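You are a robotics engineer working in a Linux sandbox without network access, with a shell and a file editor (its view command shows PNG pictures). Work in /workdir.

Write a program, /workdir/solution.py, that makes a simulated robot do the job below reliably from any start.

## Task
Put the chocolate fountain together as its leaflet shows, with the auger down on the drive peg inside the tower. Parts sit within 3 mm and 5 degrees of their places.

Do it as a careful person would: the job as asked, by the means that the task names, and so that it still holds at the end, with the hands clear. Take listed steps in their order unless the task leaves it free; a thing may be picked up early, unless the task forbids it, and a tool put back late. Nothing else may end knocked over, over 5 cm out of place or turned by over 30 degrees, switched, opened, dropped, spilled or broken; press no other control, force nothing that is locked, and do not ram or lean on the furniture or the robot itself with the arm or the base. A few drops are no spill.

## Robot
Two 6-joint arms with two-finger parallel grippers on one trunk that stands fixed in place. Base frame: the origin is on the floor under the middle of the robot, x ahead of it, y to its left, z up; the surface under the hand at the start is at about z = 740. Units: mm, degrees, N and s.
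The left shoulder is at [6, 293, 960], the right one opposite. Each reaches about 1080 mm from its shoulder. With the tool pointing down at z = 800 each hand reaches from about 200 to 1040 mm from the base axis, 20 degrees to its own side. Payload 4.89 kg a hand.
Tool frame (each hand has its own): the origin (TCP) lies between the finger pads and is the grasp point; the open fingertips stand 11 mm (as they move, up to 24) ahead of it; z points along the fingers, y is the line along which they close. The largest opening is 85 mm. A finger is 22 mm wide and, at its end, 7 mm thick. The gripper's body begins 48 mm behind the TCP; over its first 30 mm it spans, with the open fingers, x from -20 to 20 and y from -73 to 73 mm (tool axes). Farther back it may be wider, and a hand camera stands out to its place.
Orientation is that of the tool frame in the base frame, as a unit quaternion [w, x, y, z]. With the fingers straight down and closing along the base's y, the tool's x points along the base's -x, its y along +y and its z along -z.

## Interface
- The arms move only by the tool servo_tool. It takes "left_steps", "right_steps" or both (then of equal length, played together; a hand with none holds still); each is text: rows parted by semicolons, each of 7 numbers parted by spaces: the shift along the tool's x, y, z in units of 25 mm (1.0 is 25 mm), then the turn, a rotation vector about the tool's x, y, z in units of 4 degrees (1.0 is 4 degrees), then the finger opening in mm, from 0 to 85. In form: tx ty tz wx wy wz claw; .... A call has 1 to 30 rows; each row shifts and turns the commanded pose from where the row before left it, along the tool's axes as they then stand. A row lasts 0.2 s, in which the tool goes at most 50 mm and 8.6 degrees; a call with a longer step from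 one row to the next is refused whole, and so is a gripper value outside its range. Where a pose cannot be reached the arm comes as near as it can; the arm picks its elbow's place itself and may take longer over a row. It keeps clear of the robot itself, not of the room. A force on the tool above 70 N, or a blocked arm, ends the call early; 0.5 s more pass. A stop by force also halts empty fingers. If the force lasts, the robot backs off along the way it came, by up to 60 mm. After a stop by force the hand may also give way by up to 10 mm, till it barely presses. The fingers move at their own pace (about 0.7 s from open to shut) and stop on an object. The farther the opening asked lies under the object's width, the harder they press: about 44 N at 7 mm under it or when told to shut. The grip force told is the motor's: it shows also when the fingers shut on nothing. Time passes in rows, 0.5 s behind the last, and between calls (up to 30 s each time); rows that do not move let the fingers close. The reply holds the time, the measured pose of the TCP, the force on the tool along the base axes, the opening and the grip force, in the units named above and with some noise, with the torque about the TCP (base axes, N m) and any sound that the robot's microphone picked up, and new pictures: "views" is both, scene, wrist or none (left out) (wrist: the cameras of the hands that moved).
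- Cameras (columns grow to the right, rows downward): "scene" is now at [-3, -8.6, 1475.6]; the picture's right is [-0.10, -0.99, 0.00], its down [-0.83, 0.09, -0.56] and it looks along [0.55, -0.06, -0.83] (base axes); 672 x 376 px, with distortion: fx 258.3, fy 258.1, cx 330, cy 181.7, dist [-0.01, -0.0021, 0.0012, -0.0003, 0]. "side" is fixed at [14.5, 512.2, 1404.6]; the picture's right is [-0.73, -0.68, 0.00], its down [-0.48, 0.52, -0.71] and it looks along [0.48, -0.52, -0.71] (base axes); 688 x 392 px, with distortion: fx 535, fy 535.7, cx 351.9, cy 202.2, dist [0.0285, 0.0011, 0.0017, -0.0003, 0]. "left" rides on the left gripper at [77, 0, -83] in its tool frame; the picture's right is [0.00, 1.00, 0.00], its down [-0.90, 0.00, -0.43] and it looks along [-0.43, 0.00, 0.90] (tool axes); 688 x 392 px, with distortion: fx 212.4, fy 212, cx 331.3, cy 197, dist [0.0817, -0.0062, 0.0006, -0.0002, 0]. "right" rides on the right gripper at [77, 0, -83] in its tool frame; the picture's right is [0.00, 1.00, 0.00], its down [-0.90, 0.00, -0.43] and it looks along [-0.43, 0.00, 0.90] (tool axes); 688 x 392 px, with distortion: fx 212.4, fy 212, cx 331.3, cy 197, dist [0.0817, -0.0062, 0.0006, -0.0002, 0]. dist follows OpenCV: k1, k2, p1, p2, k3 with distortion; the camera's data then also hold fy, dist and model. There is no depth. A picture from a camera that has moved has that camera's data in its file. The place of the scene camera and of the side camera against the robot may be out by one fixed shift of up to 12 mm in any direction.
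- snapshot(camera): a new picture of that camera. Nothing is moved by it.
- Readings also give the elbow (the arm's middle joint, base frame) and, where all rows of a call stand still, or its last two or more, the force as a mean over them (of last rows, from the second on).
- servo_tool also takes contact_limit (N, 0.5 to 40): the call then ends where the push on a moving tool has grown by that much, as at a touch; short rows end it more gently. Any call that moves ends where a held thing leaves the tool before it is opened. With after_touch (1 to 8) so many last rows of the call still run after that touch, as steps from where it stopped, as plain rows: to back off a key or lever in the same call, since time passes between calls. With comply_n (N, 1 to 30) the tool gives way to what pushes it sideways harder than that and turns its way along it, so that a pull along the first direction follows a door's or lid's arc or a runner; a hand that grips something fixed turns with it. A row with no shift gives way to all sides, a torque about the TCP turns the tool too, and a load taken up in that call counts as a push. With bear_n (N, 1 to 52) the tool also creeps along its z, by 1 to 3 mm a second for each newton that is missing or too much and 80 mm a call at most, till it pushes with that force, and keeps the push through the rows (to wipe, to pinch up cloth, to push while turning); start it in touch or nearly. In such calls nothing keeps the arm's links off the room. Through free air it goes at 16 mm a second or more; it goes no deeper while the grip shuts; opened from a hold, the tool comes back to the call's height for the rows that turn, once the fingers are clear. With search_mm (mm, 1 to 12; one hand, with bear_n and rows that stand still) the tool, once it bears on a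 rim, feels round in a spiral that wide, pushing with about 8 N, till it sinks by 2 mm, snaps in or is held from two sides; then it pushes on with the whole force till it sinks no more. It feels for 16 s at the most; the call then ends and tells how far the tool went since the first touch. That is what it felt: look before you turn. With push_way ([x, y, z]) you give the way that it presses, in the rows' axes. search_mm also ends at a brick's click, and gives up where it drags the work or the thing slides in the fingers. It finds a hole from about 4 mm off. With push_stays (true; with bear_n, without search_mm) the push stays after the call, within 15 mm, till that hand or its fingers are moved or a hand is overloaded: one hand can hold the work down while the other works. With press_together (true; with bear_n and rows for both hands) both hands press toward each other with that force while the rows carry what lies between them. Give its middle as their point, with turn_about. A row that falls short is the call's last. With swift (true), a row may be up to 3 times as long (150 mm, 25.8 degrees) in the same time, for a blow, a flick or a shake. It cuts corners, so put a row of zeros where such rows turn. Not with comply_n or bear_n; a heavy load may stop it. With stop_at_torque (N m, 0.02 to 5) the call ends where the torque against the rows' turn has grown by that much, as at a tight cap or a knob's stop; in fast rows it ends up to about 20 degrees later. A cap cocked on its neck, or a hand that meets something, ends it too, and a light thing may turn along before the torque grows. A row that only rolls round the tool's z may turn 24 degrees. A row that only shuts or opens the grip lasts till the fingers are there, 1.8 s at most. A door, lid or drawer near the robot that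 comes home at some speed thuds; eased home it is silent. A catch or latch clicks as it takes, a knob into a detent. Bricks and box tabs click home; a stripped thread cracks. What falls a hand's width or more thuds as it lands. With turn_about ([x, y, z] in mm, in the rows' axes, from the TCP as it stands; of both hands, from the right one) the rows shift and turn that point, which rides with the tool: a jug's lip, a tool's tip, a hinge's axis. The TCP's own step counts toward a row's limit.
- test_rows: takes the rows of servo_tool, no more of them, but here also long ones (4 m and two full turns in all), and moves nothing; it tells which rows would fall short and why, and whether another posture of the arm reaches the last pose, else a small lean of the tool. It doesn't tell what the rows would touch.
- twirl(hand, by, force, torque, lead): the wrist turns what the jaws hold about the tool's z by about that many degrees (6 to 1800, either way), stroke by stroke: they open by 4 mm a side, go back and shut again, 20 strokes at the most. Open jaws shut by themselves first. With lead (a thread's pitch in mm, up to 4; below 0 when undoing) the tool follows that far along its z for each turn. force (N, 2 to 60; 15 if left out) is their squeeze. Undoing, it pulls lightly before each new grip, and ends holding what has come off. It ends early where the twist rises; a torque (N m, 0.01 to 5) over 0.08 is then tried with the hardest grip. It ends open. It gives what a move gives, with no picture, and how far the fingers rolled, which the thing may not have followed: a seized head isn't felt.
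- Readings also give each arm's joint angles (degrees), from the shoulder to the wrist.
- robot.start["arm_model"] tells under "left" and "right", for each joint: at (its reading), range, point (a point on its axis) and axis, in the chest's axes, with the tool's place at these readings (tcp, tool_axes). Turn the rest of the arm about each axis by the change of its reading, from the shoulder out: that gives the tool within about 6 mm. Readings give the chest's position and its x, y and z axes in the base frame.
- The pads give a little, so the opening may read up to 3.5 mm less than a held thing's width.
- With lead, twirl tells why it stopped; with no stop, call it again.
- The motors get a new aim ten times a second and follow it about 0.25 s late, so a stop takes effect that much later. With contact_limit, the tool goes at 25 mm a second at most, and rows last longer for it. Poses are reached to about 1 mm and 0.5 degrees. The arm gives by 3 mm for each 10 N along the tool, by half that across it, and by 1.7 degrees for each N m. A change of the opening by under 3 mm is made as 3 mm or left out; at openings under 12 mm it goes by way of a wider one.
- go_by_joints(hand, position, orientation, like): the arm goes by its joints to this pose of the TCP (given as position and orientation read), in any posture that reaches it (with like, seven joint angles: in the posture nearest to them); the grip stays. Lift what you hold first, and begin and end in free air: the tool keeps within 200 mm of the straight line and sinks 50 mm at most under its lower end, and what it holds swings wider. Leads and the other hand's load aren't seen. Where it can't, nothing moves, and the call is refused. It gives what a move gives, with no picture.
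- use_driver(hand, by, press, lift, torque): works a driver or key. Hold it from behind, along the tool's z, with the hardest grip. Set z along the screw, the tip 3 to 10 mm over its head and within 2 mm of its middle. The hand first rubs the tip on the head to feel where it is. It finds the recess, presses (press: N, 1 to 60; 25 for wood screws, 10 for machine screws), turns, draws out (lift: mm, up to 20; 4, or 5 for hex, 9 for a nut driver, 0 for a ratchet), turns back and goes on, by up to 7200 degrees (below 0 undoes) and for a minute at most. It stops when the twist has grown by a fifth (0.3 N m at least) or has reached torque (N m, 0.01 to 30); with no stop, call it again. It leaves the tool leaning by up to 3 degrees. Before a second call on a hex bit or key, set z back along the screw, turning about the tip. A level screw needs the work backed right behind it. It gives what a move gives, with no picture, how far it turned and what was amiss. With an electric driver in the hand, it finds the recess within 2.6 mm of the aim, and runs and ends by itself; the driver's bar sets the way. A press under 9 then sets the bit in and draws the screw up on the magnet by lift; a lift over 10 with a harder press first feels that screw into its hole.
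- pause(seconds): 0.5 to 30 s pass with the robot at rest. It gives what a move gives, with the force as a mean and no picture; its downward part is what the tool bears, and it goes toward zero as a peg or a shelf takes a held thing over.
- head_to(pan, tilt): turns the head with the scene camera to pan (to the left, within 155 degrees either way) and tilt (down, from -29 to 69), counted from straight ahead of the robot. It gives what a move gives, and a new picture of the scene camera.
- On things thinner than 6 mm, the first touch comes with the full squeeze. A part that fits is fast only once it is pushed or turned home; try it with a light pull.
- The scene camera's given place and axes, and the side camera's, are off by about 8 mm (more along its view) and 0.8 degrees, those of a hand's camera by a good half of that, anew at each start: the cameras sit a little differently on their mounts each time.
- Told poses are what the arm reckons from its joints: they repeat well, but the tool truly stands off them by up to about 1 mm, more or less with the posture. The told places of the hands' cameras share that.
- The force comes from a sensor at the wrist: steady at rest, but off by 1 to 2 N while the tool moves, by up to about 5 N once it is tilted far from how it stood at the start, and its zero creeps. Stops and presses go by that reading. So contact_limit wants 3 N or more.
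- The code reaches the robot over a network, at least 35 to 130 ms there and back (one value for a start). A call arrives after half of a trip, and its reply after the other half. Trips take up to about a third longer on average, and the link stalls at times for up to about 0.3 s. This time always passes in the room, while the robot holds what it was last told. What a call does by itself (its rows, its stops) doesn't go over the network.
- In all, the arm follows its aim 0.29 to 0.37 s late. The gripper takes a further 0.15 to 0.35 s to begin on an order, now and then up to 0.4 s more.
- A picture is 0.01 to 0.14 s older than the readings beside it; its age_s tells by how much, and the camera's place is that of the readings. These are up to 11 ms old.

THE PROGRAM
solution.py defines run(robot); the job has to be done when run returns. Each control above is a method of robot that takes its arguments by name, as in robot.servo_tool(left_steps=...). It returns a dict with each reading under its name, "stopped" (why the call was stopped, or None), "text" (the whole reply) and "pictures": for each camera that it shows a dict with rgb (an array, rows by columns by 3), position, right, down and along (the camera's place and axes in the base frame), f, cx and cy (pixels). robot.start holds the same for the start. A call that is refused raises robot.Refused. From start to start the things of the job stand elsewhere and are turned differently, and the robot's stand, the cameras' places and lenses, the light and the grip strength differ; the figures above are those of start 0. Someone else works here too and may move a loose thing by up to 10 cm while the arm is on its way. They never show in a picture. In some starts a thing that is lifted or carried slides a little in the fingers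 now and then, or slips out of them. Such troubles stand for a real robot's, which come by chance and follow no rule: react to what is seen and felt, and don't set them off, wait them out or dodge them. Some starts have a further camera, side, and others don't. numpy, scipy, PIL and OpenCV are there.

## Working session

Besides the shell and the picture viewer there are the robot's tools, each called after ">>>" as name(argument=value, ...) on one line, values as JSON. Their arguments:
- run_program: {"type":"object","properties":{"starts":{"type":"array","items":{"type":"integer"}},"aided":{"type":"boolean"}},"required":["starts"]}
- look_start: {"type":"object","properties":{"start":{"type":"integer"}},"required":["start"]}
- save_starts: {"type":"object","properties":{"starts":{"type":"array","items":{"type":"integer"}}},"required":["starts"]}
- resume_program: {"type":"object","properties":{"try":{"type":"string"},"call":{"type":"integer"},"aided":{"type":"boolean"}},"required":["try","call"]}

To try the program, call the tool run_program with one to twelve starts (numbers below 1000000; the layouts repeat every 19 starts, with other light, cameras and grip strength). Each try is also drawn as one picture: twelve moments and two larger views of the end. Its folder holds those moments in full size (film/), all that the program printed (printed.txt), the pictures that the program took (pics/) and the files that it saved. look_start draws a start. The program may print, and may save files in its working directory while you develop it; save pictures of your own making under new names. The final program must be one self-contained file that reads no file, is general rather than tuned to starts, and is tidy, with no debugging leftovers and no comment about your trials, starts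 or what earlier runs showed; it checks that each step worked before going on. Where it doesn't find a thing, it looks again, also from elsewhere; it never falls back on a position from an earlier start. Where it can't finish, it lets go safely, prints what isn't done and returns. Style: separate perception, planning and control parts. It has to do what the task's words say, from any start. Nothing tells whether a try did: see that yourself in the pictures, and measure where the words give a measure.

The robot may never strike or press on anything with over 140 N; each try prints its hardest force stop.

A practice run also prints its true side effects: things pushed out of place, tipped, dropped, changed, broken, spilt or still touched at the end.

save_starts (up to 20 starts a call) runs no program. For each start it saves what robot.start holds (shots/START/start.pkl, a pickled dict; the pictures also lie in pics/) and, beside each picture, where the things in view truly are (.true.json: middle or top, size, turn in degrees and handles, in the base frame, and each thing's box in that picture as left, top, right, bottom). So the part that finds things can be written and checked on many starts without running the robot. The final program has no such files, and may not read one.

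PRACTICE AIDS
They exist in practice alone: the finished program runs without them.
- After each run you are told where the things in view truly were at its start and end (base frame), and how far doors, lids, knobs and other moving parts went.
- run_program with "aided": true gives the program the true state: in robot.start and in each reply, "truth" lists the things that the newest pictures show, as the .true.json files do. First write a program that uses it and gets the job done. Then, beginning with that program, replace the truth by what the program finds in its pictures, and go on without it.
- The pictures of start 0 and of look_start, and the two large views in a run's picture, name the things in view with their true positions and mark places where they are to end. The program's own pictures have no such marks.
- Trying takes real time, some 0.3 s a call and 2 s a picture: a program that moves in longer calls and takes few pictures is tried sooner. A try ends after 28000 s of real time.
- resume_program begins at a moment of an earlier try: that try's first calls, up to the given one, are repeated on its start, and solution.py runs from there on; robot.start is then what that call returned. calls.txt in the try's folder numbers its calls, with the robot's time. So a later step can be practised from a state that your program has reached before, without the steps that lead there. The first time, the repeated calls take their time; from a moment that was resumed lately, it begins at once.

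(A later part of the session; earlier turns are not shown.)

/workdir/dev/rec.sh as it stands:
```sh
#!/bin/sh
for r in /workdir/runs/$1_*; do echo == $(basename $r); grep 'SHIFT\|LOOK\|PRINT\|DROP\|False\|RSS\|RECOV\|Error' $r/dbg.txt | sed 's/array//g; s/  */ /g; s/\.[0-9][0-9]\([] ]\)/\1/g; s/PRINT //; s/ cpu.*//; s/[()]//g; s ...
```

```bash
cd /workdir; dev/rec.sh 025 | awk '/^==/{n=0} {n++; if(n<22) print}'
```

```text
== 025_start0
DROP tower d=57 [[21., -31., 142.], 18]
Setback: dropped on purpose.
LOOK tower [467 12 820] -> 0.075 [486.97, -16.78, 883], 16 true [488., -18., 883.], 18
LOOK tower [456 528 762] -> 0.030 [475.5 , 488.11, 752], 91 true [488., -18., 883.], 18
LOOK tower [512 525 764] -> 0.027 [481.62, 488.26, 744], 77 true [488., -18., 883.], 18
LOOK tower [793 -316 796] -> 0.000 [793.08, -316.11, 864], 0 true [488., -18., 883.], 18
LOOK tower [486 -16 883] again -> 0.080 [486.83, -17.25, 885.3 ], 18 true [488., -18., 883.], 18
SHIFT tower left grip [475 -7 944 -59 4 -2] w 37.5 out [6 -14 31.3 ] top 1016.0 end [571 -197 869 -0 0 20. ] tilt 18 -> 0
Setback: the part slipped out of the fingers.
LOOK tower [467 12 820] -> 0.042 [325.02, -1.08, 764.6 ], 102 true [568., -199., 808.], 0
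LOOK tower [467 12 820] -> 0.044 [326.04, -0.44, 765], 102 true [568., -199., 808.], 0
LOOK tower [478 412 758] -> 0.057 [513.36, 368.18, 752], 91 true [568., -199., 808.], 0
LOOK tower [735 517.3 770] -> 0.000 [735.02, 517.3 , 838], 0 true [568., -199., 808.], 0
LOOK tower [738 -50 759] -> 0.000 [738.17, -50.46, 827], 0 true [568., -199., 808.], 0
LOOK tower [513 368 752] again -> 0.021 [486.41, 412.98, 758], 95 true [568., -199., 808.], 0
Setback: the tower was not found.
LOOK tower [467 12 820] -> 0.044 [326.81, 0.22, 767.3 ], 103 true [568., -199., 808.], 0
LOOK tower [756 -279 786] -> 0.000 [756.11, -279.66, 854], 0 true [568., -199., 808.], 0
LOOK tower [467 12 820] -> 0.042 [477.77, 27.96, 955], 137 true [568., -199., 808.], 0
LOOK tower [476 409 761] -> 0.029 [486.33, 415.69, 757], 86 true [568., -199., 808.], 0
== 025_start1
DROP auger d=18 [[-38., -19., 99.], 87]
Setback: dropped on purpose.
LOOK auger [579.6 -56 819] -> 0.106 [540.96, -77.52, 840], 89 true [542., -76., 839.], 87
SHIFT auger right grip [475 -100 852.2 19 14 -41] w 14 out [0. 0. 35.] top 954.0 end [760 -227 876 89 -45. 0] tilt 89 -> 0
DROP auger d=35 [[3., 10., 89.], 87]
Setback: dropped on purpose.
LOOK auger [579.6 -56 819] -> 0.124 [582.41, -48.51, 830], 87 true [583., -47., 829.], 87
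SHIFT auger left grip [538 5 844.4 -51 -32 -26] w 14 out [0. 0. 35.] top 950.0 end [772 -228.5 876 179 -0 -45. ] tilt 87 -> 0
Setback: there is no room to take the auger.
Setback: the left arm cannot look over the table.
Setback: the left arm cannot look over the table.
Setback: the left arm cannot look over the table.
Setback: the left arm cannot look over the table.
Not done, still to be fitted: auger, tower, large tier, small tier, crown
RSS 358
== 025_start10
DROP auger d=54 [[-2., -12., 88.], 89]
Setback: dropped on purpose.
LOOK auger [493 18.2 820] -> 0.128 [490.2 , 4.88, 829], 90 true [491., 6., 828.], 89
SHIFT auger left grip [490 4 860.4 -29 -0.1 0] w 26.1 out [0. 0. 35.] top 935.0 end [650 -135 786 -40. 0. 0. ] tilt 90 -> 90
LOOK auger [650.2 -135 755] -> 0.158 [651.65, -138.06, 756], 90 true [653., -137., 754.], 90
SHIFT auger right grip [593 -172 768 30 17 -29] w 14 out [0. 0. 35.] top 905.0 end [651 -126 875 89 -55. 0] tilt 90 -> 0
DROP auger d=27 [[-4., 18., 93.], 89]
Setback: dropped on purpose.
LOOK auger [493 18.2 820] -> 0.132 [488.61, 34.96, 835], 89 true [489., 36., 833.], 89
SHIFT auger right grip [474 41 865 55 9 -11] w 26.1 out [0. 0. 35.] top 990.0 end [634 -125 786 110. 0 -0. ] tilt 89 -> 90
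LOOK auger [648 -125 755.9 ] -> 0.140 [647.59, -126.57, 756.3 ], 90 true [649., -126., 754.], 90
SHIFT auger right grip [576 -130 771 -5 12 -35.6 ] w 14 out [0. 0. 35.] top 909.0 end [639 -140 878 -120 47 -27] tilt 90 -> 0
RECOVERED
RSS 358
== 025_start11
DROP auger d=51 [[1., 7., 88.], 92]
Setback: dropped on purpose.
LOOK auger [557 17 820] -> 0.132 [558.22, 26.67, 829], 92 true [558., 25., 828.], 92
SHIFT auger left grip [603 -5 845 -35 1 2.6 ] w 20 out [0. 0. 35.] top 971.0 end [650.2 -84 769 120. -4 -2] tilt 92 -> 90
LOOK auger [678 -133 755] -> 0.151 [679.67, -132.62, 755], 90 true [678., -133., 754.], 90
SHIFT auger right grip [712 -189 768 -60 21 12] w 14 out [0. 0. 35.] top 902.0 end [666 -132 872 0 0 -65. ] tilt 90 -> 0
DROP auger d=27 [[27., -37., 135.], 0]
Setback: dropped on purpose.
LOOK auger [557 17 820] -> 0.125 [584.62, -17.76, 876], 1 true [584., -19., 875.], 0
SHIFT auger right grip [580 -19. 947 24 7 -18] w 14 out [8 -13 31.3 ] top 1019.0 end [720 -180 878 30 10 -17] tilt 1 -> 0
RECOVERED
RSS 367
== 025_start12
Setback: the part slipped out of the fingers.
LOOK auger [660 -176 804] -> 0.118 [658.74, -176. , 804], 0 true [658., -176., 807.], 0
DROP auger d=95 [[107., -68., 67.], 0]
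Setback: dropped on purpose.
LOOK auger [615.1 -147.6 805] -> 0.115 [612.65, -147.52, 808], 0 true [612., -147., 807.], 0
RECOVERED
RSS 366
== 025_start14
DROP auger d=94 [[162., 132., 14.], 90]
Setback: dropped on purpose.
LOOK auger [750. 89 753] -> 0.145 [748.37, 92.56, 757], 88 true [748., 92., 754.], 90
SHIFT auger left grip [735.4 158 771.3 -78.9 -32 -6] w 14 out [0. 0. 35.] top 905.0 end [742.6 282 875 -120 47 -27] tilt 88 -> 0
Setback: the fingers met something beside the auger.
LOOK auger [750 90 752] -> 0.137 [748.63, 92.95, 755], 88 true [748., 92., 754.], 90
SHIFT auger left grip [736 156 770 100 -22 -4] w 14 out [0. 0. 35.] top 902.0 end [748 280 872 89 65. -0] tilt 88 -> 0
DROP auger d=0 [[2., 16., 135.], 0]
Setback: dropped on purpose.
LOOK auger [585 -40 820] -> 0.110 [588.79, -25.04, 874], 0 true [588., -24., 875.], 0
SHIFT auger right grip [584 -26 945 18 6 -18] w 14 out [-11 -3 32] top 1018.0 end [804 -347 878 30 10 -17] tilt 0 -> 0
RECOVERED
RSS 368
== 025_start16
DROP tower d=54 [[54., -179., 25.], 90]
Setback: dropped on purpose.
LOOK tower [387 16 820.2 ] -> 0.046 [430.93, -127.21, 766], 92 true [442., -163., 765.], 90
LOOK tower [444 -163.5 762] -> 0.095 [443.25, -163.64, 766], 90 true [442., -163., 765.], 90
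SHIFT tower right grip [459.9 -219 776 -73 33 10] w 37.5 out [0. 0. 35.] top 896.0 end [503 -153 866 -89 -55. -0] tilt 90 -> 0
DROP tower d=3 [[66., -177., 25.], 90]
Setback: dropped on purpose.
LOOK tower [456 -160 762] -> 0.084 [455.2 , -160.9 , 766], 91 true [454., -161., 765.], 90
LOOK tower [387 16 820.2 ] -> 0.054 [448.7 , -139.65, 766], 90 true [454., -161., 765.], 90
LOOK tower [436 -109 760] -> 0.112 [454.66, -160.79, 766.7 ], 91 true [454., -161., 765.], 90
SHIFT tower right grip [449. -143 781 107 -29 -9] w 44 out [-5 17 30] top 857.0 end [487. -194 826 59 51 -30] tilt 91 -> 0
Setback: the fingers met something beside the tower.
LOOK tower [387 16 820.2 ] -> 0.054 [438.79, -107.23, 758], 83 true [454., -161., 765.], 90
LOOK tower [456 -160 762] -> 0.079 [455.23, -160.75, 767], 92 true [454., -161., 765.], 90
LOOK tower [455 -160 767] again -> 0.079 [454.57, -159.58, 766], 89 true [454., -161., 765.], 90
SHIFT tower right grip [450 -147 783 -72 -13 -4] w 44 out [-2 8 33] top 1001.0 end [514 -222.5 820 89 -75. 0] tilt 89 -> 0
RECOVERED
RSS 366
== 025_start3
DROP tower d=29 [[495., 55., -715.], 90]
Setback: dropped on purpose.
LOOK tower [624 0 820] -> 0.043 [478.52, -5.19, 769], 102 true [1108., 56., 25.], 90
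LOOK tower [622 395 776] -> 0.015 [625.33, 413.63, 756], 97 true [1108., 56., 25.], 90
LOOK tower [962 357 789. ] -> 0.000 [962.67, 357.01, 857. ], 0 true [1108., 56., 25.], 90
LOOK tower [963 404 792] -> 0.000 [963.84, 404.64, 860], 0 true [1108., 56., 25.], 90
LOOK tower [624 0 820] -> 0.042 [478.46, -6.16, 769], 103 true [1108., 56., 25.], 90
LOOK tower [635 409.2 761.6 ] -> 0.047 [617.28, 369.25, 755], 90 true [1108., 56., 25.], 90
LOOK tower [909 78 789] -> 0.000 [909.39, 78.66, 857], 0 true [1108., 56., 25.], 90
LOOK tower [878 203 782] -> 0.000 [878.38, 203.71, 850], 0 true [1108., 56., 25.], 90
Setback: the tower was not found.
LOOK tower [624 0 820] -> 0.042 [669.37, 143.21, 791], 133 true [1108., 56., 25.], 90
LOOK tower [628 398 772] -> 0.051 [638.67, 368.46, 754], 93 true [1108., 56., 25.], 90
LOOK tower [561 394 777] -> 0.024 [564.77, 413.74, 752], 92 true [1108., 56., 25.], 90
LOOK tower [624 0 820] -> 0.042 [670.05, 143.45, 790], 133 true [1108., 56., 25.], 90
LOOK tower [628 410 759] -> 0.047 [629.48, 368.86, 755], 93 true [1108., 56., 25.], 90
LOOK tower [610 528.4 762] -> 0.030 [631.15, 489.4 , 757], 99 true [1108., 56., 25.], 90
LOOK tower [879 132 755] -> 0.000 [879.75, 132.79, 823], 0 true [1108., 56., 25.], 90
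Setback: the tower was not found.
Setback: the left arm cannot look over the table.
== 025_start5
LOOK auger [668 207.1 752] -> 0.143 [667.38, 208.26, 755], 90 true [669., 207., 754.], 90
SHIFT auger left grip [657 216 786 -108.5 -0 -0] w 26.1 out [0. 0. 35.] top 971.0 end [740 337 785 -10. 0 0] tilt 90 -> 90
LOOK auger [747 348 754] -> 0.151 [747.93, 349.67, 755], 90 true [749., 350., 754.], 90
SHIFT auger left grip [708 289 770 65. 24 -28] w 14 out [0. 0. 35.] top 907.0 end [687 273 877 -90. 55. -0. ] tilt 90 -> 0
DROP tower d=42 [[83., -126., 69.], 180]
Setback: dropped on purpose.
LOOK tower [581 -29 819] -> 0.056 [663.24, -150.19, 806], 176 true [665., -156., 808.], 180
LOOK tower [569 346 774] -> 0.021 [573.96, 363.77, 750.1 ], 87 true [665., -156., 808.], 180
LOOK tower [661 477 778] -> 0.034 [677.43, 451.34, 754], 96 true [665., -156., 808.], 180
LOOK tower [505 344 764] -> 0.007 [521.01, 383. , 767], 105 true [665., -156., 808.], 180
LOOK tower [663 -150 806] again -> 0.054 [663.4 , -155.57, 807], 178 true [665., -156., 808.], 180
LOOK tower [581 -29 819] -> 0.065 [662.98, -153.39, 806], 178 true [665., -156., 808.], 180
LOOK tower [583 357 761] -> 0.053 [578.64, 317.82, 753], 92 true [665., -156., 808.], 180
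LOOK tower [512 360 757] -> 0.012 [527.01, 404.65, 753], 92 true [665., -156., 808.], 180
LOOK tower [793 125 757] -> 0.000 [793.45, 125.71, 825], 0 true [665., -156., 808.], 180
LOOK tower [662 -153 806] again -> 0.056 [664.7 , -154.42, 806], 178 true [665., -156., 808.], 180
SHIFT tower right grip [670. -162 854 -54 42 29] w 50 out [0. 0. 35.] top 889.0 end [680 -235 772 59 34 -19] tilt 178 -> 90
LOOK tower [704.7 -194 764.2 ] -> 0.085 [703.91, -196.25, 765], 91 true [706., -197., 765.], 90
SHIFT tower right grip [707 -184 775 -121 -21 -4] w 44 out [0. 0. 35.] top 888.0 end [593 -410 818 30. -37.5 64] tilt 91 -> 0
DROP tower d=74 [[115., -208., 26.], 90]
== 025_start7
DROP tower d=53 [[20., -31., 142.], 18]
Setback: dropped on purpose.
LOOK tower [492 13 820.7 ] -> 0.093 [511.82, -16.25, 885], 17 true [512., -18., 883.], 18
SHIFT tower left grip [499 -8.3 944 -69 7.6 -6] w 37.5 out [5 -14 31.3 ] top 1016.0 end [595 -194.1 869 29 -9 17] tilt 17 -> 0
DROP tower d=76 [[79., -166., 24.], 90]
Setback: dropped on purpose.
LOOK tower [492 13 820.7 ] -> 0.058 [555.92, -117.97, 764], 97 true [571., -153., 765.], 90
LOOK tower [573 -152 763] -> 0.100 [571.78, -152.46, 766], 92 true [571., -153., 765.], 90
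SHIFT tower right grip [576 -162 777 116 14.9 7] w 44 out [0. 0. 35.] top 1000.0 end [581 -198.1 819 -29 37 64] tilt 92 -> 0
RECOVERED
RSS 360
```

```bash
cd /workdir && ls && wc -l src/* dev/* && cat dev/build.sh
```

```text
__pycache__
dev
pics
proto
runs
shots
solution.py
src
src_v1
src_v2
start0
   219 src/a_head.py
   328 src/b_see.py
   226 src/c_match.py
   360 src/d_plan.py
   124 src/e_ctrl.py
   533 src/f_job.py
     4 dev/build.sh
    26 dev/cases.py
     2 dev/d.sh
    38 dev/drop.py
    26 dev/e1.py
    19 dev/e2.py
    35 dev/e3.py
    94 dev/e4.py
    17 dev/e5.py
    13 dev/ed.py
    17 dev/ends.py
     3 dev/ev.sh
    44 dev/lib0.py
    76 dev/lib1.py
    26 dev/load.py
    15 dev/mont.py
     2 dev/rec.sh
    12 dev/seat.py
    10 dev/showlog.py
    13 dev/v1.py
    49 dev/v2.py
    15 dev/v3.py
    12 dev/v4.py
    15 dev/v5.py
    41 dev/vis0.py
    66 dev/wrap.py
  2480 total
#!/bin/sh
cd /workdir; cat src/[a-y]_*.py > solution.py
[ "$1" = final ] || cat $2 dev/wrap.py >> solution.py
python -m py_compile solution.py
```

```bash
cd /workdir && cat src/a_head.py src/d_plan.py
```

```text
"""Put the chocolate fountain together: auger, tower, large tier, small tier, crown.

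Lengths are in mm, angles in degrees and places in the robot's base frame.
The file has five parts: shapes, perception, planning, control and the job itself.
"""
from collections import Counter, namedtuple
from contextlib import suppress
from dataclasses import dataclass
from functools import lru_cache
from itertools import chain, islice, product

import cv2
import numpy as np
from scipy import ndimage
from scipy.optimize import least_squares
from scipy.spatial import cKDTree
from scipy.spatial.transform import Rotation

# ======================================================================================
# Shapes
# ======================================================================================

NOMINAL_TABLE = 740.0
TALLEST = 280  # the leaflets are the tallest things on the table
UP = np.array([0.0, 0.0, 1.0])
FINGERS_DOWN = np.diag([-1.0, 1.0, -1.0])
CAMERA_PLACE = np.array([77.0, 0.0, -83.0])
CAMERA_AXES = np.array([[0.0, -0.902, -0.432], [1.0, 0.0, 0.0], [0.0, -0.432, 0.902]])
CAMERA_PITCH = 25.6
WIDEST = 85.0
HALF_FINGER = 11.0

# A round edge of a part. `layer` names the picture layer that shows it, and `rise` is +1 if that
# layer grows outward across the edge, -1 if it falls. `side` keeps only the arc whose outer wall
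# faces the camera ("near") or only the rest ("far").
Ring = namedtuple("Ring", "radius height layer rise side", defaults=[None])

# A round stretch of a part that the fingers can span: the height up to which they may reach along
# it, its width, and the angles from the part's axis at which the hand may come, the best first.
Hold = namedtuple("Hold", "limit width angles")


@dataclass(frozen=True)
class Part:
    """A part of the fountain. Heights count from its own foot."""
    name: str
    profile: tuple            # the corners (radius, height) of its cross-section
    rings: tuple = ()         # sharp edges, to measure its place by when it stands
    outline: tuple = ()       # rough edges that help to tell it from other things
    seat: float = 0.0         # its foot over the table once it is in place
    grip_width: float = 0.0
    grip_depth: float = 0.0   # how far the fingertips go down past its top to take it
    top_opening: float = 0.0  # the opening at which the fingertips can rest on its top
    holds: tuple = ()         # where it can be taken when it does not stand on the table
    righting: tuple = (0,)    # tilts from which it settles on its foot
    lying: float = 90.0       # another tilt at which it stays put

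    @property
    def height(self):
        return max(height for _, height in self.profile)

    @property
    def radius(self):
        return FLIGHT_RADIUS if self is AUGER else max(radius for radius, _ in self.profile)

    @property
    def take_opening(self):
        return min(WIDEST, self.grip_width + 30)

    @property
    def grip_height(self):
        """The height of the TCP that takes it from above."""
        return self.height - self.grip_depth + finger_reach(self.grip_width)


def tier_profile(rim, neck, bore, shoulder, height):
    """A thin dome with a short neck on top."""
    arc = np.radians(np.linspace(20, 85, 9))
    out, up = ((wave - wave.min()) / np.ptp(wave) for wave in (np.cos(arc), np.sin(arc)))
    inner = tuple(zip(bore + (rim - 3 - bore) * out, (shoulder - 2.5) * up))
    outer = tuple(zip(neck + (rim - neck) * out, shoulder * up))
    return inner[::-1] + outer + ((neck, height), (bore, height), inner[-1])


BASE = Part("base", ((0, 0), (74, 0), (74, 68), (94, 94), (88, 94), (65, 68), (30.2, 68),
                     (30.2, 81.5), (25.4, 81.5), (25.4, 68), (0, 68)),
            rings=(Ring(94, 94, "tint", -1), Ring(30.2, 82.6, "gray", 1, "far"),
                   Ring(30.2, 68.6, "gray", 1, "near"), Ring(25.4, 68.7, "gray", -1, "far"),
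                   Ring(25.4, 80.4, "gray", -1, "near")))
BOWL = Part("bowl", BASE.profile, rings=BASE.rings[:1])  # what stays in sight of the base
AUGER = Part("auger", ((0, 0), (10, 0), (10, 24), (5, 24), (5, 112), (7, 112), (7, 134), (0, 134)),
             seat=68, grip_width=14, grip_depth=21,
             holds=(Hold(112, 14, (45, 55, 35, 20, 65)), Hold(24, 20, (95, 110, 130, 150))))
TOWER = Part("tower", ((22, 58), (22, 0), (25, 0), (25, 58), (22, 58), (22, 97), (18.5, 97),
                       (18.5, 136), (16.3, 136), (16.3, 97)),
             rings=(Ring(16.3, 136, "gray", 1),), outline=(Ring(18.5, 136, "tint", -1, "far"),),
             seat=68, grip_width=37.5, grip_depth=34, top_opening=24,
             holds=(Hold(104, 37.5, (45, 55, 35, 20, 65)), Hold(63, 44, (90, 75, 60)),
                    Hold(42, 50, (95, 110, 130))))
LARGE_TIER = Part("large tier", tier_profile(66, 26.5, 22.2, 29, 42),
                  rings=(Ring(22.2, 42, "gray", 1),), outline=(Ring(60, 10, "tint", -1),),
                  seat=100, grip_width=52.5, grip_depth=13, top_opening=49.5,
                  holds=(Hold(30, 52.5, (0, 20, 40, 55)),), righting=(0, 20, 35, 50), lying=180)
SMALL_TIER = Part("small tier", tier_profile(50, 23.2, 19, 22.5, 36),
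                  rings=(Ring(19, 36, "gray", 1),), outline=(Ring(45, 8, "tint", -1),),
                  seat=146, grip_width=46, grip_depth=14, top_opening=43.5,
                  holds=(Hold(23.5, 46, (0, 20, 40, 55)),), righting=(0, 20, 35, 50), lying=180)
CROWN = Part("crown", ((28, 28), (22, 15), (22, 0), (19, 0), (19, 11), (16, 11), (16, 14), (28, 28)),
             rings=(Ring(28, 28, "tint", -1),), outline=(Ring(16, 15, "gray", 1),),
             seat=192, grip_width=54.5, grip_depth=22, top_opening=44,
             holds=(Hold(13, 54.5, (0, 20, 40, 55, 70)), Hold(15, 44, (130, 120, 105))),
             righting=(0, 15, 30), lying=78)
FLIGHT_RADIUS, FLIGHT_START, FLIGHT_PITCH, FLIGHT_TURNS, FLIGHT_SLOPE = 15.5, 24.2, 24.6, 3.5, 20.0
SHAFT_RADIUS = 5.0
RIM_SLANT, RIM_WIDTH = 28.0, 5.0  # a tier's wall at its rim: off the axis, and between the pads
LEAFLET_ORDER = (AUGER, TOWER, LARGE_TIER, SMALL_TIER, CROWN)


class Placement(namedtuple("Placement", "foot axes", defaults=[np.eye(3)])):
    """Where a part is: the middle of its foot, and its own axes, with z toward its top."""

    @property
    def tilt(self):
        return angle_between(self.axes[:, 2], UP)

    def carry(self, points):
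        """Points of the part, in the frame in which it is placed."""
        return self.foot + points @ self.axes.T

    def middle(self, part):
        return self.carry(part.height / 2 * UP)


def top_of(fitted):
    """The height of the fountain with these parts on it."""
    return max(part.seat + part.height for part in [BASE, *fitted])


def finger_reach(opening):
    """How far the fingertips stand ahead of the TCP: they swing forward as they shut."""
    return 11 + 0.93 * (np.sqrt(57.15 ** 2 - (opening / 2 - 4.93) ** 2) - 43.05)


def turn(axis, degrees):
    """The rotation matrix, or matrices, for these turns about a unit vector."""
    return Rotation.from_rotvec(np.radians(degrees)[..., None] * np.asarray(axis)).as_matrix()


def heading(degrees):
    """The level unit vectors at these angles from the base's x."""
    angle = np.radians(degrees)
    return np.stack([np.cos(angle), np.sin(angle), np.zeros_like(angle)], -1)


def unit(vectors):
    return vectors / np.maximum(np.linalg.norm(vectors, axis=-1, keepdims=True), 1e-9)


def angle_between(a, b):
    return float(np.degrees(np.arccos(np.clip(a @ b, -1, 1))))


def frame_along(axis, toward):
    """Axes whose z is this unit vector and whose x points, as nearly as it can, the other way."""
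    across = unit(np.cross(axis, toward + np.array([1e-4, 2e-4, 0.0])))
    return np.stack([np.cross(across, axis), across, axis], -1)


def apart(a, b):
    """Distance between two places, seen from above."""
    return float(np.hypot(a[0] - b[0], a[1] - b[1]))


def level_gaps(places, points):
    """The distance from each place to the nearest of the points, seen from above."""
    return cKDTree(points[:, :2]).query(places[:, :2])[0]


def thinned(points, cell):
    """The indices of one point out of each cell of this size."""
    return np.unique(np.round(points / cell) @ 1000.0 ** np.arange(points.shape[1]), True)[1]


Skin = namedtuple("Skin", "points normals creases tangents")


@lru_cache
def skin(part, step=0.7):
    """Points all over a part with their normals, and along its sharp edges with their tangents."""
    def circle(radius):
        return heading(np.arange(0, 360, np.degrees(step / max(radius, 1))))

    corners = np.array(part.profile, float)
    slopes = unit(np.diff(corners, axis=0))
    points, normals, creases, tangents = [], [], [], []
    for first, last, (outward, upward) in zip(corners, corners[1:], slopes):
        for radius, height in np.linspace(first, last, int(apart(first, last) / step) + 2):
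            points.append(radius * circle(radius) + height * UP)
            normals.append(upward * circle(radius) - outward * UP)
    sharp = np.concatenate([[True], (slopes[1:] * slopes[:-1]).sum(1) < 0.8, [True]])
    for radius, height in corners[sharp & (corners[:, 0] > 0)]:
        creases.append(radius * circle(radius) + height * UP)
        tangents.append(np.cross(UP, circle(radius)))
    if part is AUGER:
        turns = np.arange(0, FLIGHT_TURNS, step / (2 * np.pi * FLIGHT_RADIUS))
        out, rise = heading(360 * turns), np.outer(FLIGHT_START + FLIGHT_PITCH * turns, UP)
        for radius in np.arange(SHAFT_RADIUS, FLIGHT_RADIUS, step):
            points.append(radius * out + rise)
            normals.append(np.full(out.shape, np.nan))  # only its rim shows as an edge
        creases.append(FLIGHT_RADIUS * out + rise)
        tangents.append(unit(np.gradient(creases[-1], axis=0)))
    return Skin(*(np.float32(np.vstack(rows)) for rows in (points, normals, creases, tangents)))


@lru_cache
def hull(part, cell=10):
    """Points, about this far apart, that stand in for a part's surface."""
    points = np.vstack([skin(part).creases, skin(part).points])
    return points[thinned(points, cell)]

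# ======================================================================================
# Planning
# ======================================================================================
# A pose is (x, y, z, yaw, lean_x, lean_y): the TCP's place; the fingers, pointing down, are turned
# by yaw about the vertical and then leaned by the rotation vector (lean_x, lean_y, 0).

ROOMY = 22.0  # the clearance kept wherever there is a choice
ARM_MARGIN = 60.0  # kept between the two arms, over and above that
SIDE_PLAY = 15.0  # how much wider than a fallen part the fingers open
STEEPEST = 78.0  # how far the hand may lean
CRUISE = TOWER.height + ROOMY  # long ways lead over the tallest part, wherever it may stand now

# A way to take a fallen part: the pose, the width between the pads and how much it is disliked.
Grip = namedtuple("Grip", "pose width cost")


def pose_at(place, yaw=0.0):
    return np.array([*place, yaw, 0.0, 0.0])


def axes_of(poses):
    rows = np.radians(np.atleast_2d(poses))
    lean = Rotation.from_rotvec(np.column_stack([rows[:, 4:], np.zeros(len(rows))]))
    axes = (lean * Rotation.from_rotvec(rows[:, 3:4] * UP)).as_matrix() @ FINGERS_DOWN
    return axes if np.ndim(poses) == 2 else axes[0]


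def pose_of(place, axes):
    hinge = np.cross(-UP, axes[:, 2])
    angle = np.degrees(np.arctan2(np.linalg.norm(hinge), -axes[2, 2]))
    spin = turn(unit(hinge), -angle) @ axes @ FINGERS_DOWN
    return np.array([*place, np.degrees(np.arctan2(spin[1, 0], spin[0, 0])),
                     *(angle * unit(hinge)[:2])])


def lean_of(pose):
    return float(np.linalg.norm(pose[4:]))


def moved(pose, shift):
    return pose + np.append(shift, np.zeros(3))


def at_height(pose, z):
    return moved(pose, (z - pose[2]) * UP)


def backed(pose, distance):
    """The pose drawn back along the fingers."""
    return moved(pose, -distance * axes_of(pose)[:, 2])


def between(start, goal, step=25.0, angle=7.0):
    change = goal - start
    count = max(np.linalg.norm(change[:3]) / step, np.linalg.norm(change[3:]) / angle)
    return np.linspace(start, goal, int(count) + 2)


def way_in(pose):
    """Poses along the fingers that lead in to this one."""
    return between(backed(pose, 60), pose, 20)


def looking_at(target, distance, yaw, pitch, above=0.0):
    """The pose whose camera sees the target from this far, `pitch` degrees off the vertical.

    The target shows `above` degrees above the middle of the picture, away from the fingers.
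    """
    axes = turn(UP, yaw) @ turn([0, 1, 0], CAMERA_PITCH - above - pitch) @ FINGERS_DOWN
    sight = turn([0, 1, 0], above) @ CAMERA_AXES[:, 2]
    return pose_of(target - axes @ (CAMERA_PLACE + distance * sight), axes)


def camera_over(place, z, yaw):
    """The upright pose, at height z, whose camera is straight over the place."""
    return pose_at(np.append(place[:2], z) + CAMERA_PLACE[0] * heading(float(yaw)), yaw)


def round_holds(part):
    """Fingers that span a round stretch of the part: (fingertips, along, closing, width, cost).

    These holds, like the two kinds below, lie on the side toward the part's own x.
    """
    for hold in part.holds:
        for (rank, angle), shallow in product(enumerate(np.radians(hold.angles)), (0, 3, 6)):
            sin, cos = np.sin(angle), np.cos(angle)
            back = np.array([sin, 0, cos])
            fingertips = np.array([-10 * sin, 0, hold.limit + HALF_FINGER * sin * np.sign(cos)])
            yield fingertips + shallow * back, -back, np.array([0, 1, 0]), hold.width, rank + 2 * shallow


def rim_holds(part):
    """Fingers that pinch the wall of a tier at its rim."""
    inward, along_rim = turn([0, 1, 0], -RIM_SLANT) @ UP, np.array([0, 1, 0])
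    for angle in np.radians((0, 30, -30, 45, -45, 55, -55)):
        reach = HALF_FINGER * np.sin(angle)
        yield ([part.radius - 1.5, 0, 0] + (13 - abs(reach)) * inward + reach * along_rim,
               np.cos(angle) * inward + np.sin(angle) * along_rim, np.cross(along_rim, inward),
               RIM_WIDTH, 10)


def flight_holds(around):
    """Fingers that pinch two turns of the auger's flight; they need little room beside it."""
    outward = np.array([1, 0, 0])
    groove = FLIGHT_START + FLIGHT_PITCH * (1.5 + (around / 360 + 0.2) % 1 - 0.2)
    yield (np.array([SHAFT_RADIUS + 2.5, 0, groove]), -outward, turn(outward, FLIGHT_SLOPE) @ UP,
           FLIGHT_PITCH + 1.5, 10)


def grips_on(part, placement):
    """All grips on a part, placed as given, that do not lean the hand too far."""
    first = np.degrees(np.arctan2(placement.axes[2, 1], placement.axes[2, 0]))
    for around in first + np.arange(0, 360, 15):
        axes = placement.axes @ turn(UP, around)
        holds = [*round_holds(part), *(flight_holds(around) if part is AUGER else ()),
                 *(rim_holds(part) if part in (LARGE_TIER, SMALL_TIER) else ())]
        for (fingertips, along, closing, width, cost), flip in product(holds, (1, -1)):
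            lean = angle_between(axes @ along, -UP)
            if lean < STEEPEST:
                tool = np.column_stack([flip * np.cross(closing, along), flip * closing, along])
                place = placement.foot + axes @ (fingertips - finger_reach(width) * along)
                yield Grip(pose_of(place, axes @ tool), width, cost + lean / 10)


def in_hand(pose, placement):
    """A placement as seen from the tool's frame."""
    axes = axes_of(pose)
    return Placement((placement.foot - pose[:3]) @ axes, axes.T @ placement.axes)


def landings(part, placement, grip, tilt):
    """Placements, over the origin and at this tilt, that leave the gripping hand most upright.

    They differ by turns about the vertical; those that turn the part least come first. There are
    none if the hand would have to lean too far or come too close to the table.
    """
    source = frame_along(placement.axes[:, 2], -axes_of(grip.pose)[:, 2])
    axes = turn([0, 1, 0], -tilt) @ source.T @ placement.axes
    foot = np.append(-part.height / 2 * axes[:2, 2], -(hull(part, 3) @ axes[2]).min())
    pose = holding(in_hand(grip.pose, placement), Placement(foot, axes))
    _, _, z, radius = carried(pose[None], hand_spheres(grip.width + SIDE_PLAY))[0].T
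    if lean_of(pose) > STEEPEST or (z - radius + 5 * (radius < 5)).min() < 8:
        return []
    return sorted((Placement(spin @ foot, spin @ axes) for spin in turn(UP, np.arange(0, 360, 30))),
                  key=lambda landing: -(landing.axes * placement.axes).sum())


def swing(start, goal, pivot):
    """Poses from one pose to another that take a point of the tool's frame along a straight line."""
    first, last = (pose[:3] + axes_of(pose) @ pivot for pose in (start, goal))
    spin = Rotation.from_matrix(axes_of(goal) @ axes_of(start).T).as_rotvec()
    count = max(np.linalg.norm(last - first) / 15, np.degrees(np.linalg.norm(spin)) / 4)
    poses = []
    for share in np.linspace(0, 1, int(count) + 2):
        axes = Rotation.from_rotvec(share * spin).as_matrix() @ axes_of(start)
        poses.append(pose_of(first + share * (last - first) - axes @ pivot, axes))
    return np.array(poses)


def holding(held, placement):
    """The pose that puts a part, held as given, in this placement."""
    axes = placement.axes @ held.axes.T
    return pose_of(placement.foot - axes @ held.foot, axes)


def hand_spheres(opening):
    """Spheres (x, y, z, radius) in the tool's frame that make up the hand and its camera."""
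    half, tip = opening / 2, finger_reach(opening)
    spheres = [(82, 0, -95, 22), (55, 0, -115, 12), (-45, 0, -115, 22), (0, 0, -115, 40),
               (0, 0, -155, 42), (0, 0, -200, 44)]
    for side in (-1, 1):
        spheres += [(x, side * (half + 3.5), tip - back, 3.5) for x in (-7.5, 7.5)
                    for back in (3.5, 14)]
        spheres += [(0, side * (half + 5), tip - 30, 11), (0, side * (half + 15), tip - 52, 17),
                    (0, side * (36 + 0.4 * half), tip - 78, 20), (0, side * 48, -92, 20),
                    (0, side * 18, -74, 25)]
    return np.array(spheres, float)


def carried(poses, spheres):
    """Where spheres of the tool's frame are at each of the poses."""
    centres = poses[:, None, :3] + spheres[:, :3] @ axes_of(poses).swapaxes(1, 2)
    return np.concatenate([centres, np.broadcast_to(spheres[:, 3:], centres.shape[:2] + (1,))], 2)


class Arm:
    """The geometry of one arm, solved for the elbow-up posture in which it starts."""

    def __init__(self, model, chest):
        points, axes = np.array(model["point"]) + chest, np.array(model["axis"])
        wrist = points[5] + axes[5] * ((points[6] - points[5]) @ axes[5])
        self.root = points[0]
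        self.offset = (wrist - self.root) @ axes[1]
        self.upper = np.linalg.norm(np.cross(points[3] - points[1], axes[1]))
        self.fore = np.linalg.norm(np.cross(points[4] - points[3], axes[1]))
        self.link = np.linalg.norm(wrist - points[5])
        self.tool = np.linalg.norm(np.array(model["tcp"]) + chest - wrist)

    def bearing(self, place):
        """The yaw that leaves the last joint in the middle of its range over this place."""
        x, y = place[0] - self.root[0], place[1] - self.root[1]
        return np.degrees(np.arctan2(y, x) - np.arcsin(np.clip(self.offset / np.hypot(x, y), -1, 1)))

    def solve(self, poses):
        """For each pose: the degrees left to the nearest joint limit, and the links as spheres."""
        axes = axes_of(poses)
        wrist = poses[:, :3] - self.tool * axes[:, :, 2]
        ahead = heading(self.bearing(wrist.T))
        across = np.cross(UP, ahead)
        link = unit(np.cross(axes[:, :, 2], across))
        knuckle = wrist - self.link * link
        hand_joint = knuckle - self.offset * across
        out, up = ((hand_joint - self.root) * ahead).sum(1), hand_joint[:, 2] - self.root[2]
        bend = np.arccos(np.clip((out ** 2 + up ** 2 - self.upper ** 2 - self.fore ** 2)
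                                 / (2 * self.upper * self.fore), -1, 1))
        rise = np.arctan2(up, out) + np.arctan2(self.fore * np.sin(bend),
                                                self.upper + self.fore * np.cos(bend))
        elbow = self.root + self.upper * (np.cos(rise)[:, None] * ahead + np.sin(rise)[:, None] * UP)
        roll = np.arccos(np.clip(-(link * axes[:, :, 0]).sum(1), -1, 1))
        sideways = np.arcsin(np.abs((axes[:, :, 2] * across).sum(1)))
        slack = np.min([np.degrees(bend) - 20, 158 - np.degrees(bend), 165 - np.degrees(roll),
                        62 - np.degrees(sideways), out - 120], 0)
        inward = self.offset * across
        links = [(wrist, 48), (knuckle, 48), (knuckle - 35 * link, 42), (hand_joint, 45),
                 (hand_joint - 0.2 * inward, 42), (hand_joint + 0.5 * inward, 45), (elbow, 70)]
        links += [(elbow + share * (hand_joint - elbow), 48) for share in (0.2, 0.4, 0.6, 0.8)]
        links += [(self.root + inward + share * (elbow - self.root), 65)
                  for share in (0.25, 0.5, 0.75, 1)]
        return slack, np.stack([np.column_stack([at, np.full(len(at), radius)])
                                for at, radius in links], 1)

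    def body(self, poses, hand):
        """The joint slack, and all spheres of the arm and its hand."""
        slack, links = self.solve(poses)
        return slack, np.concatenate([links, carried(poses, hand)], 1)


class Room:
    """What an arm has to keep clear of: table, wall, clutter, known things and the other arm."""

    def __init__(self, table, front, wall, clutter, known, other_arm):
        self.table, self.front, self.wall, self.other_arm = table, front, wall, other_arm
        self.base = known[BASE].foot
        self.top = max(at.foot[2] + part.height for part, at in known.items()
                       if apart(at.foot, self.base) < 1)
        surfaces = np.vstack([placement.carry(hull(part, 4)) for part, placement in known.items()])
        self.clouds = [(clutter, 7.0), (cKDTree(surfaces), 1.0)]  # points, and a margin round them

    def clearance(self, spheres):
        """For each row of spheres: their least gap to the things in the room, counted up to 40 mm."""
        reach = np.linalg.norm(spheres[:, :, None, :3] - self.other_arm[:, :3], axis=3)
        gaps = [(reach - self.other_arm[:, 3]).min(2) - ARM_MARGIN]
        gaps += [cloud.query(spheres[..., :3], distance_upper_bound=spheres[..., 3].max() + 50)[0]
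                 - margin for cloud, margin in self.clouds]
        return (np.min(gaps, 0) - spheres[..., 3]).min(1, initial=40)

    def free_spots(self, around):
        """Places on the bare table near here, the roomiest and nearest first."""
        grid = Grid(around, 320, 20)
        places = grid.places(self.table)
        room = np.min([level_gaps(places, np.vstack([cloud.data for cloud, _ in self.clouds])),
                       places[:, 0] - self.front - 30, places[:, 1] - self.wall - 100], 0)
        room = room.reshape(grid.x.shape) * (grid.distance(self.base) > BASE.radius)
        merits = 100 + np.minimum(room, 115) - 0.15 * grid.distance(around)
        return [np.append(place, self.table)
                for merit, place in grid.peaks(merits * (room > 50), 12, 45) if merit > 0]


class Planner:
    """Judges poses and finds ways for one arm, with a given opening and load, in a given room."""

    def __init__(self, arm, room, opening=WIDEST, load=np.zeros((0, 3))):
        self.arm, self.room = arm, room
        self.hand = hand_spheres(opening)
        self.load = np.column_stack([load, np.ones(len(load))])

    def gaps(self, poses, loaded=False):
        """The clearance at each pose; minus infinity where the arm does not reach it."""
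        poses = np.atleast_2d(poses)
        slack, body = self.arm.body(poses, self.hand)
        _, y, z, radius = body.transpose(2, 0, 1)
        over_table = z - radius - self.room.table
        usable = (slack > 0) & ((y - radius).min(1) > self.room.wall) & (over_table.min(1) > 2.5)
        fingertips = radius < 5  # they may come close to the table
        gaps = np.where(usable, (over_table + 12 * fingertips).min(1), -np.inf)
        for spheres in [body] + [carried(poses, self.load)] * (loaded and len(self.load) > 0):
            if usable.any():
                gaps[usable] = np.minimum(gaps[usable], self.room.clearance(spheres[usable]))
        return gaps

    def merit(self, poses):
        """The least clearance of these poses, and a merit that also prefers an easy posture."""
        poses = np.atleast_2d(poses)
        gap = self.gaps(poses).min()
        twist = np.abs(poses[:, 3] - self.arm.bearing(poses.T)).max()
        slack = self.arm.solve(poses)[0].min()
        across = max(-poses[0, 1] * np.sign(self.arm.root[1]), 0)
        return gap, min(gap, ROOMY + 8) + 0.2 * min(slack, 25) - 0.04 * twist - 0.03 * across

    def way_out(self, pose):
        """Where to draw the load first, so that it comes free of what it lies against."""
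        load = carried(pose[None], self.load)[0]
        if apart(load.mean(0), self.room.base) < 15:  # it may be threaded on the fountain
            return moved(pose, max(self.room.top + 10 - load[:, 2].min(), 35) * UP)
        outward = unit((pose[:3] - self.room.base) * [1, 1, 0])
        directions = [UP, unit(UP + outward / 2), unit(UP + outward), -axes_of(pose)[:, 2]]
        goals = [moved(pose, 35 * direction) for direction in directions]
        return max(goals, key=lambda goal: self.gaps(np.linspace(pose, goal, 8), loaded=True)
                   .clip(max=ROOMY / 2).sum().round())

    def leads_clear(self, poses):
        """Whether this way, with the load, gets into the clear and nowhere tighter than it began."""
        if self.arm.solve(poses)[0].min() <= 0 or \
                carried(poses, self.load)[..., 2].min() < self.room.table + 5:
            return False
        gaps = self.gaps(poses, loaded=True)
        return gaps[-1] >= ROOMY / 2 and gaps.min() >= min(gaps[0] - 2, ROOMY / 2)

    def carry_way(self, start, end, pivot):
        """Poses that lift the load, swing it round a point and bring it to just over the end."""
        for lift in (0, 40, 90, 150):
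            top, over = moved(start, lift * UP), moved(end, (lift + 30) * UP)
            way = np.vstack([between(start, top, 15)[:-1], swing(top, over, pivot),
                             between(over, moved(end, 12 * UP), 15)[1:]])
            way[:, 3] = np.unwrap(way[:, 3], period=360)
            if self.leads_clear(way):
                return way
        return None

    def corner_over(self, pose, z):
        """The pose at height z, or as little lower as the arm needs to reach it."""
        poses = np.array([at_height(pose, z - drop) for drop in range(0, 81, 10)])
        return poses[np.argmax(self.arm.solve(poses)[0] > 2)]

    def route(self, start, goal):
        """The corners of a clear way: straight if there is room, else up, across and down."""
        spheres = np.vstack([self.hand, self.load])
        hang = max((spheres[:, 3] - spheres[:, :3] @ axes_of(end)[2]).max() for end in (start, goal))
        lowest = self.room.table + (CRUISE + hang if apart(start, goal) > 100 else 0)
        if (min(start[2], goal[2]) >= lowest
                and self.gaps(between(start, goal), loaded=True).min() >= ROOMY):
            return [goal]
        best, best_gap = None, 2.0
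        heights = {max(z, lowest) for z in (start[2], goal[2],
                                            *(self.room.table + np.arange(120, 441, 20)))}
        for z in sorted(heights, key=lambda z: (round(abs(z - start[2]) + abs(z - goal[2])), z)):
            first, second = self.corner_over(start, z), self.corner_over(goal, z)
            gap = self.gaps(between(first, second), loaded=True).min()
            for end, corner in ((start, first), (goal, second)):
                if gap > best_gap:
                    shaft = self.gaps(between(end, corner))
                    if shaft[1:].min() < min(shaft[0] - 2, ROOMY / 2) or np.isinf(shaft[-1]):
                        gap = -np.inf
            if gap > best_gap:
                best, best_gap = [first, second, goal], gap
            if gap >= ROOMY:
                break
        return best
```

```bash
cd /workdir && cat src/e_ctrl.py
```

```text
# ======================================================================================
# Control
# ======================================================================================

FREE_SPEED, CARRY_SPEED = 200.0, 110.0


class Setback(Exception):
    """A step did not work out; the job looks around again and goes on from what it sees."""


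class Hand:
    """Moves one arm, works its fingers and takes its camera's pictures."""

    def __init__(self, robot, side, readings):
        self.robot, self.side, self.readings = robot, side, readings
        self.arm = Arm(robot.start["arm_model"][side], np.array(robot.start["chest position"]))
        self.order = self.opening  # the opening that the fingers are told to have
        self.holding = 0.0         # the width of what they hold
        self.mount = np.zeros(6)   # correction of the camera's place on the hand
        self.offset = np.zeros(3)  # how far this arm's readings lie off the common frame

    def read(self, name):
        return np.array(self.readings[f"{self.side}_{name}"], float)

    @property
    def opening(self):
        return float(np.clip(self.read("grip_width"), 0, WIDEST))

    @property
    def pose(self):
        axes = Rotation.from_quat(np.roll(self.read("orientation"), -1)).as_matrix()
        return pose_of(self.read("position") - self.offset, axes)

    def body(self):
        return self.arm.body(self.pose[None], hand_spheres(self.opening))[1][0]

    def shoot(self):
        """A picture taken at rest, and the opening of the fingers that show in it."""
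        self.stand_still(2)
        return self.robot.snapshot(camera=self.side)["pictures"][self.side], self.opening

    def view(self, shot=None):
        return View(*(shot or self.shoot()), self.mount, self.offset)

    def play(self, poses, **options):
        """Go through the poses, one a row. Tells whether an expected stop ended it early."""
        axes = axes_of(poses)
        back = axes[:-1].transpose(0, 2, 1)
        shifts = (back @ np.diff(poses[:, :3], axis=0)[:, :, None])[:, :, 0] / 25
        turns = np.degrees(Rotation.from_matrix(back @ axes[1:]).as_rotvec()) / 4
        rows = [" ".join(f"{value:.4f}" for value in (*shift, *spin, self.order))
                for shift, spin in zip(shifts, turns)]
        for first in range(0, len(rows), 30):
            steps = {f"{self.side}_steps": "; ".join(rows[first:first + 30])}
            try:
                reply = self.robot.servo_tool(**steps, **options)
            except self.robot.Refused as refusal:
                raise Setback(str(refusal)) from refusal
            self.readings.update(reply)
            reason = reply["stopped"] or ""
            if self.holding and (self.opening < self.holding / 3 or "left the tool" in reason):
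                self.holding = 0.0
                raise Setback("the part slipped out of the fingers")
            if reason and not options:
                raise Setback(reason)
            if reason:
                return True
        return False

    def follow(self, corners, speed=FREE_SPEED):
        """Go through the corners in free air, easing into and out of each."""
        poses = [self.pose]
        for corner in corners:
            start, change = poses[-1], corner - poses[-1]
            rows = max(np.linalg.norm(change[:3]) / (0.2 * speed),
                       np.linalg.norm(change[3:]) / min(7.5, speed / 20))
            if rows > 0.01:
                count = int(np.ceil(rows)) + 2
                pace = np.minimum(np.minimum(np.arange(1, count + 1), np.arange(count, 0, -1)), 3)
                pace = pace if pace.sum() >= 3 * rows else np.ones(count)
                poses += list(start + np.outer(np.cumsum(pace) / pace.sum(), change))
        if len(poses) > 1:
            self.play(np.array(poses))
        if np.linalg.norm(self.pose[:3] - corners[-1][:3]) > 8:
            raise Setback(f"the {self.side} arm fell short")

    def settle(self, goal):
        """Take out what is left of the error after a move, as far as the arm can."""
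        for _ in range(2):
            error = np.abs(self.pose - goal)
            if error[:3].max() < 0.9 and error[3:].max() < 0.5:
                break
            self.play(np.array([self.pose, goal, goal, goal]))

    def feel(self, goal, force=5.0, step=5.0):
        """Go straight toward the goal until something is touched; tells whether it was."""
        start = self.pose
        start[3] += 360 * round((goal[3] - start[3]) / 360)
        return self.play(between(start, goal, step), contact_limit=force)

    def twist(self, degrees):
        """Turn about the vertical under a light push; tells whether the turn met a stop."""
        goal = self.pose + [0, 0, 0, degrees, 0, 0]
        return self.play(between(self.pose, goal, angle=2.4), bear_n=5, stop_at_torque=0.1)

    def grip(self, opening):
        self.order, self.holding = float(min(opening, WIDEST)), 0.0
        self.stand_still(3)

    def clasp(self, width):
        """Shut the fingers; tells whether they hold something of this width, else opens them."""
        before = self.order
        self.grip(0)
        if abs(self.opening - width) < 4.5:
            self.holding = self.opening
        else:
            self.grip(before)
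        return self.holding > 0

    def stand_still(self, rows, **options):
        return self.play(np.array([self.pose] * (rows + 1)), **options)
```

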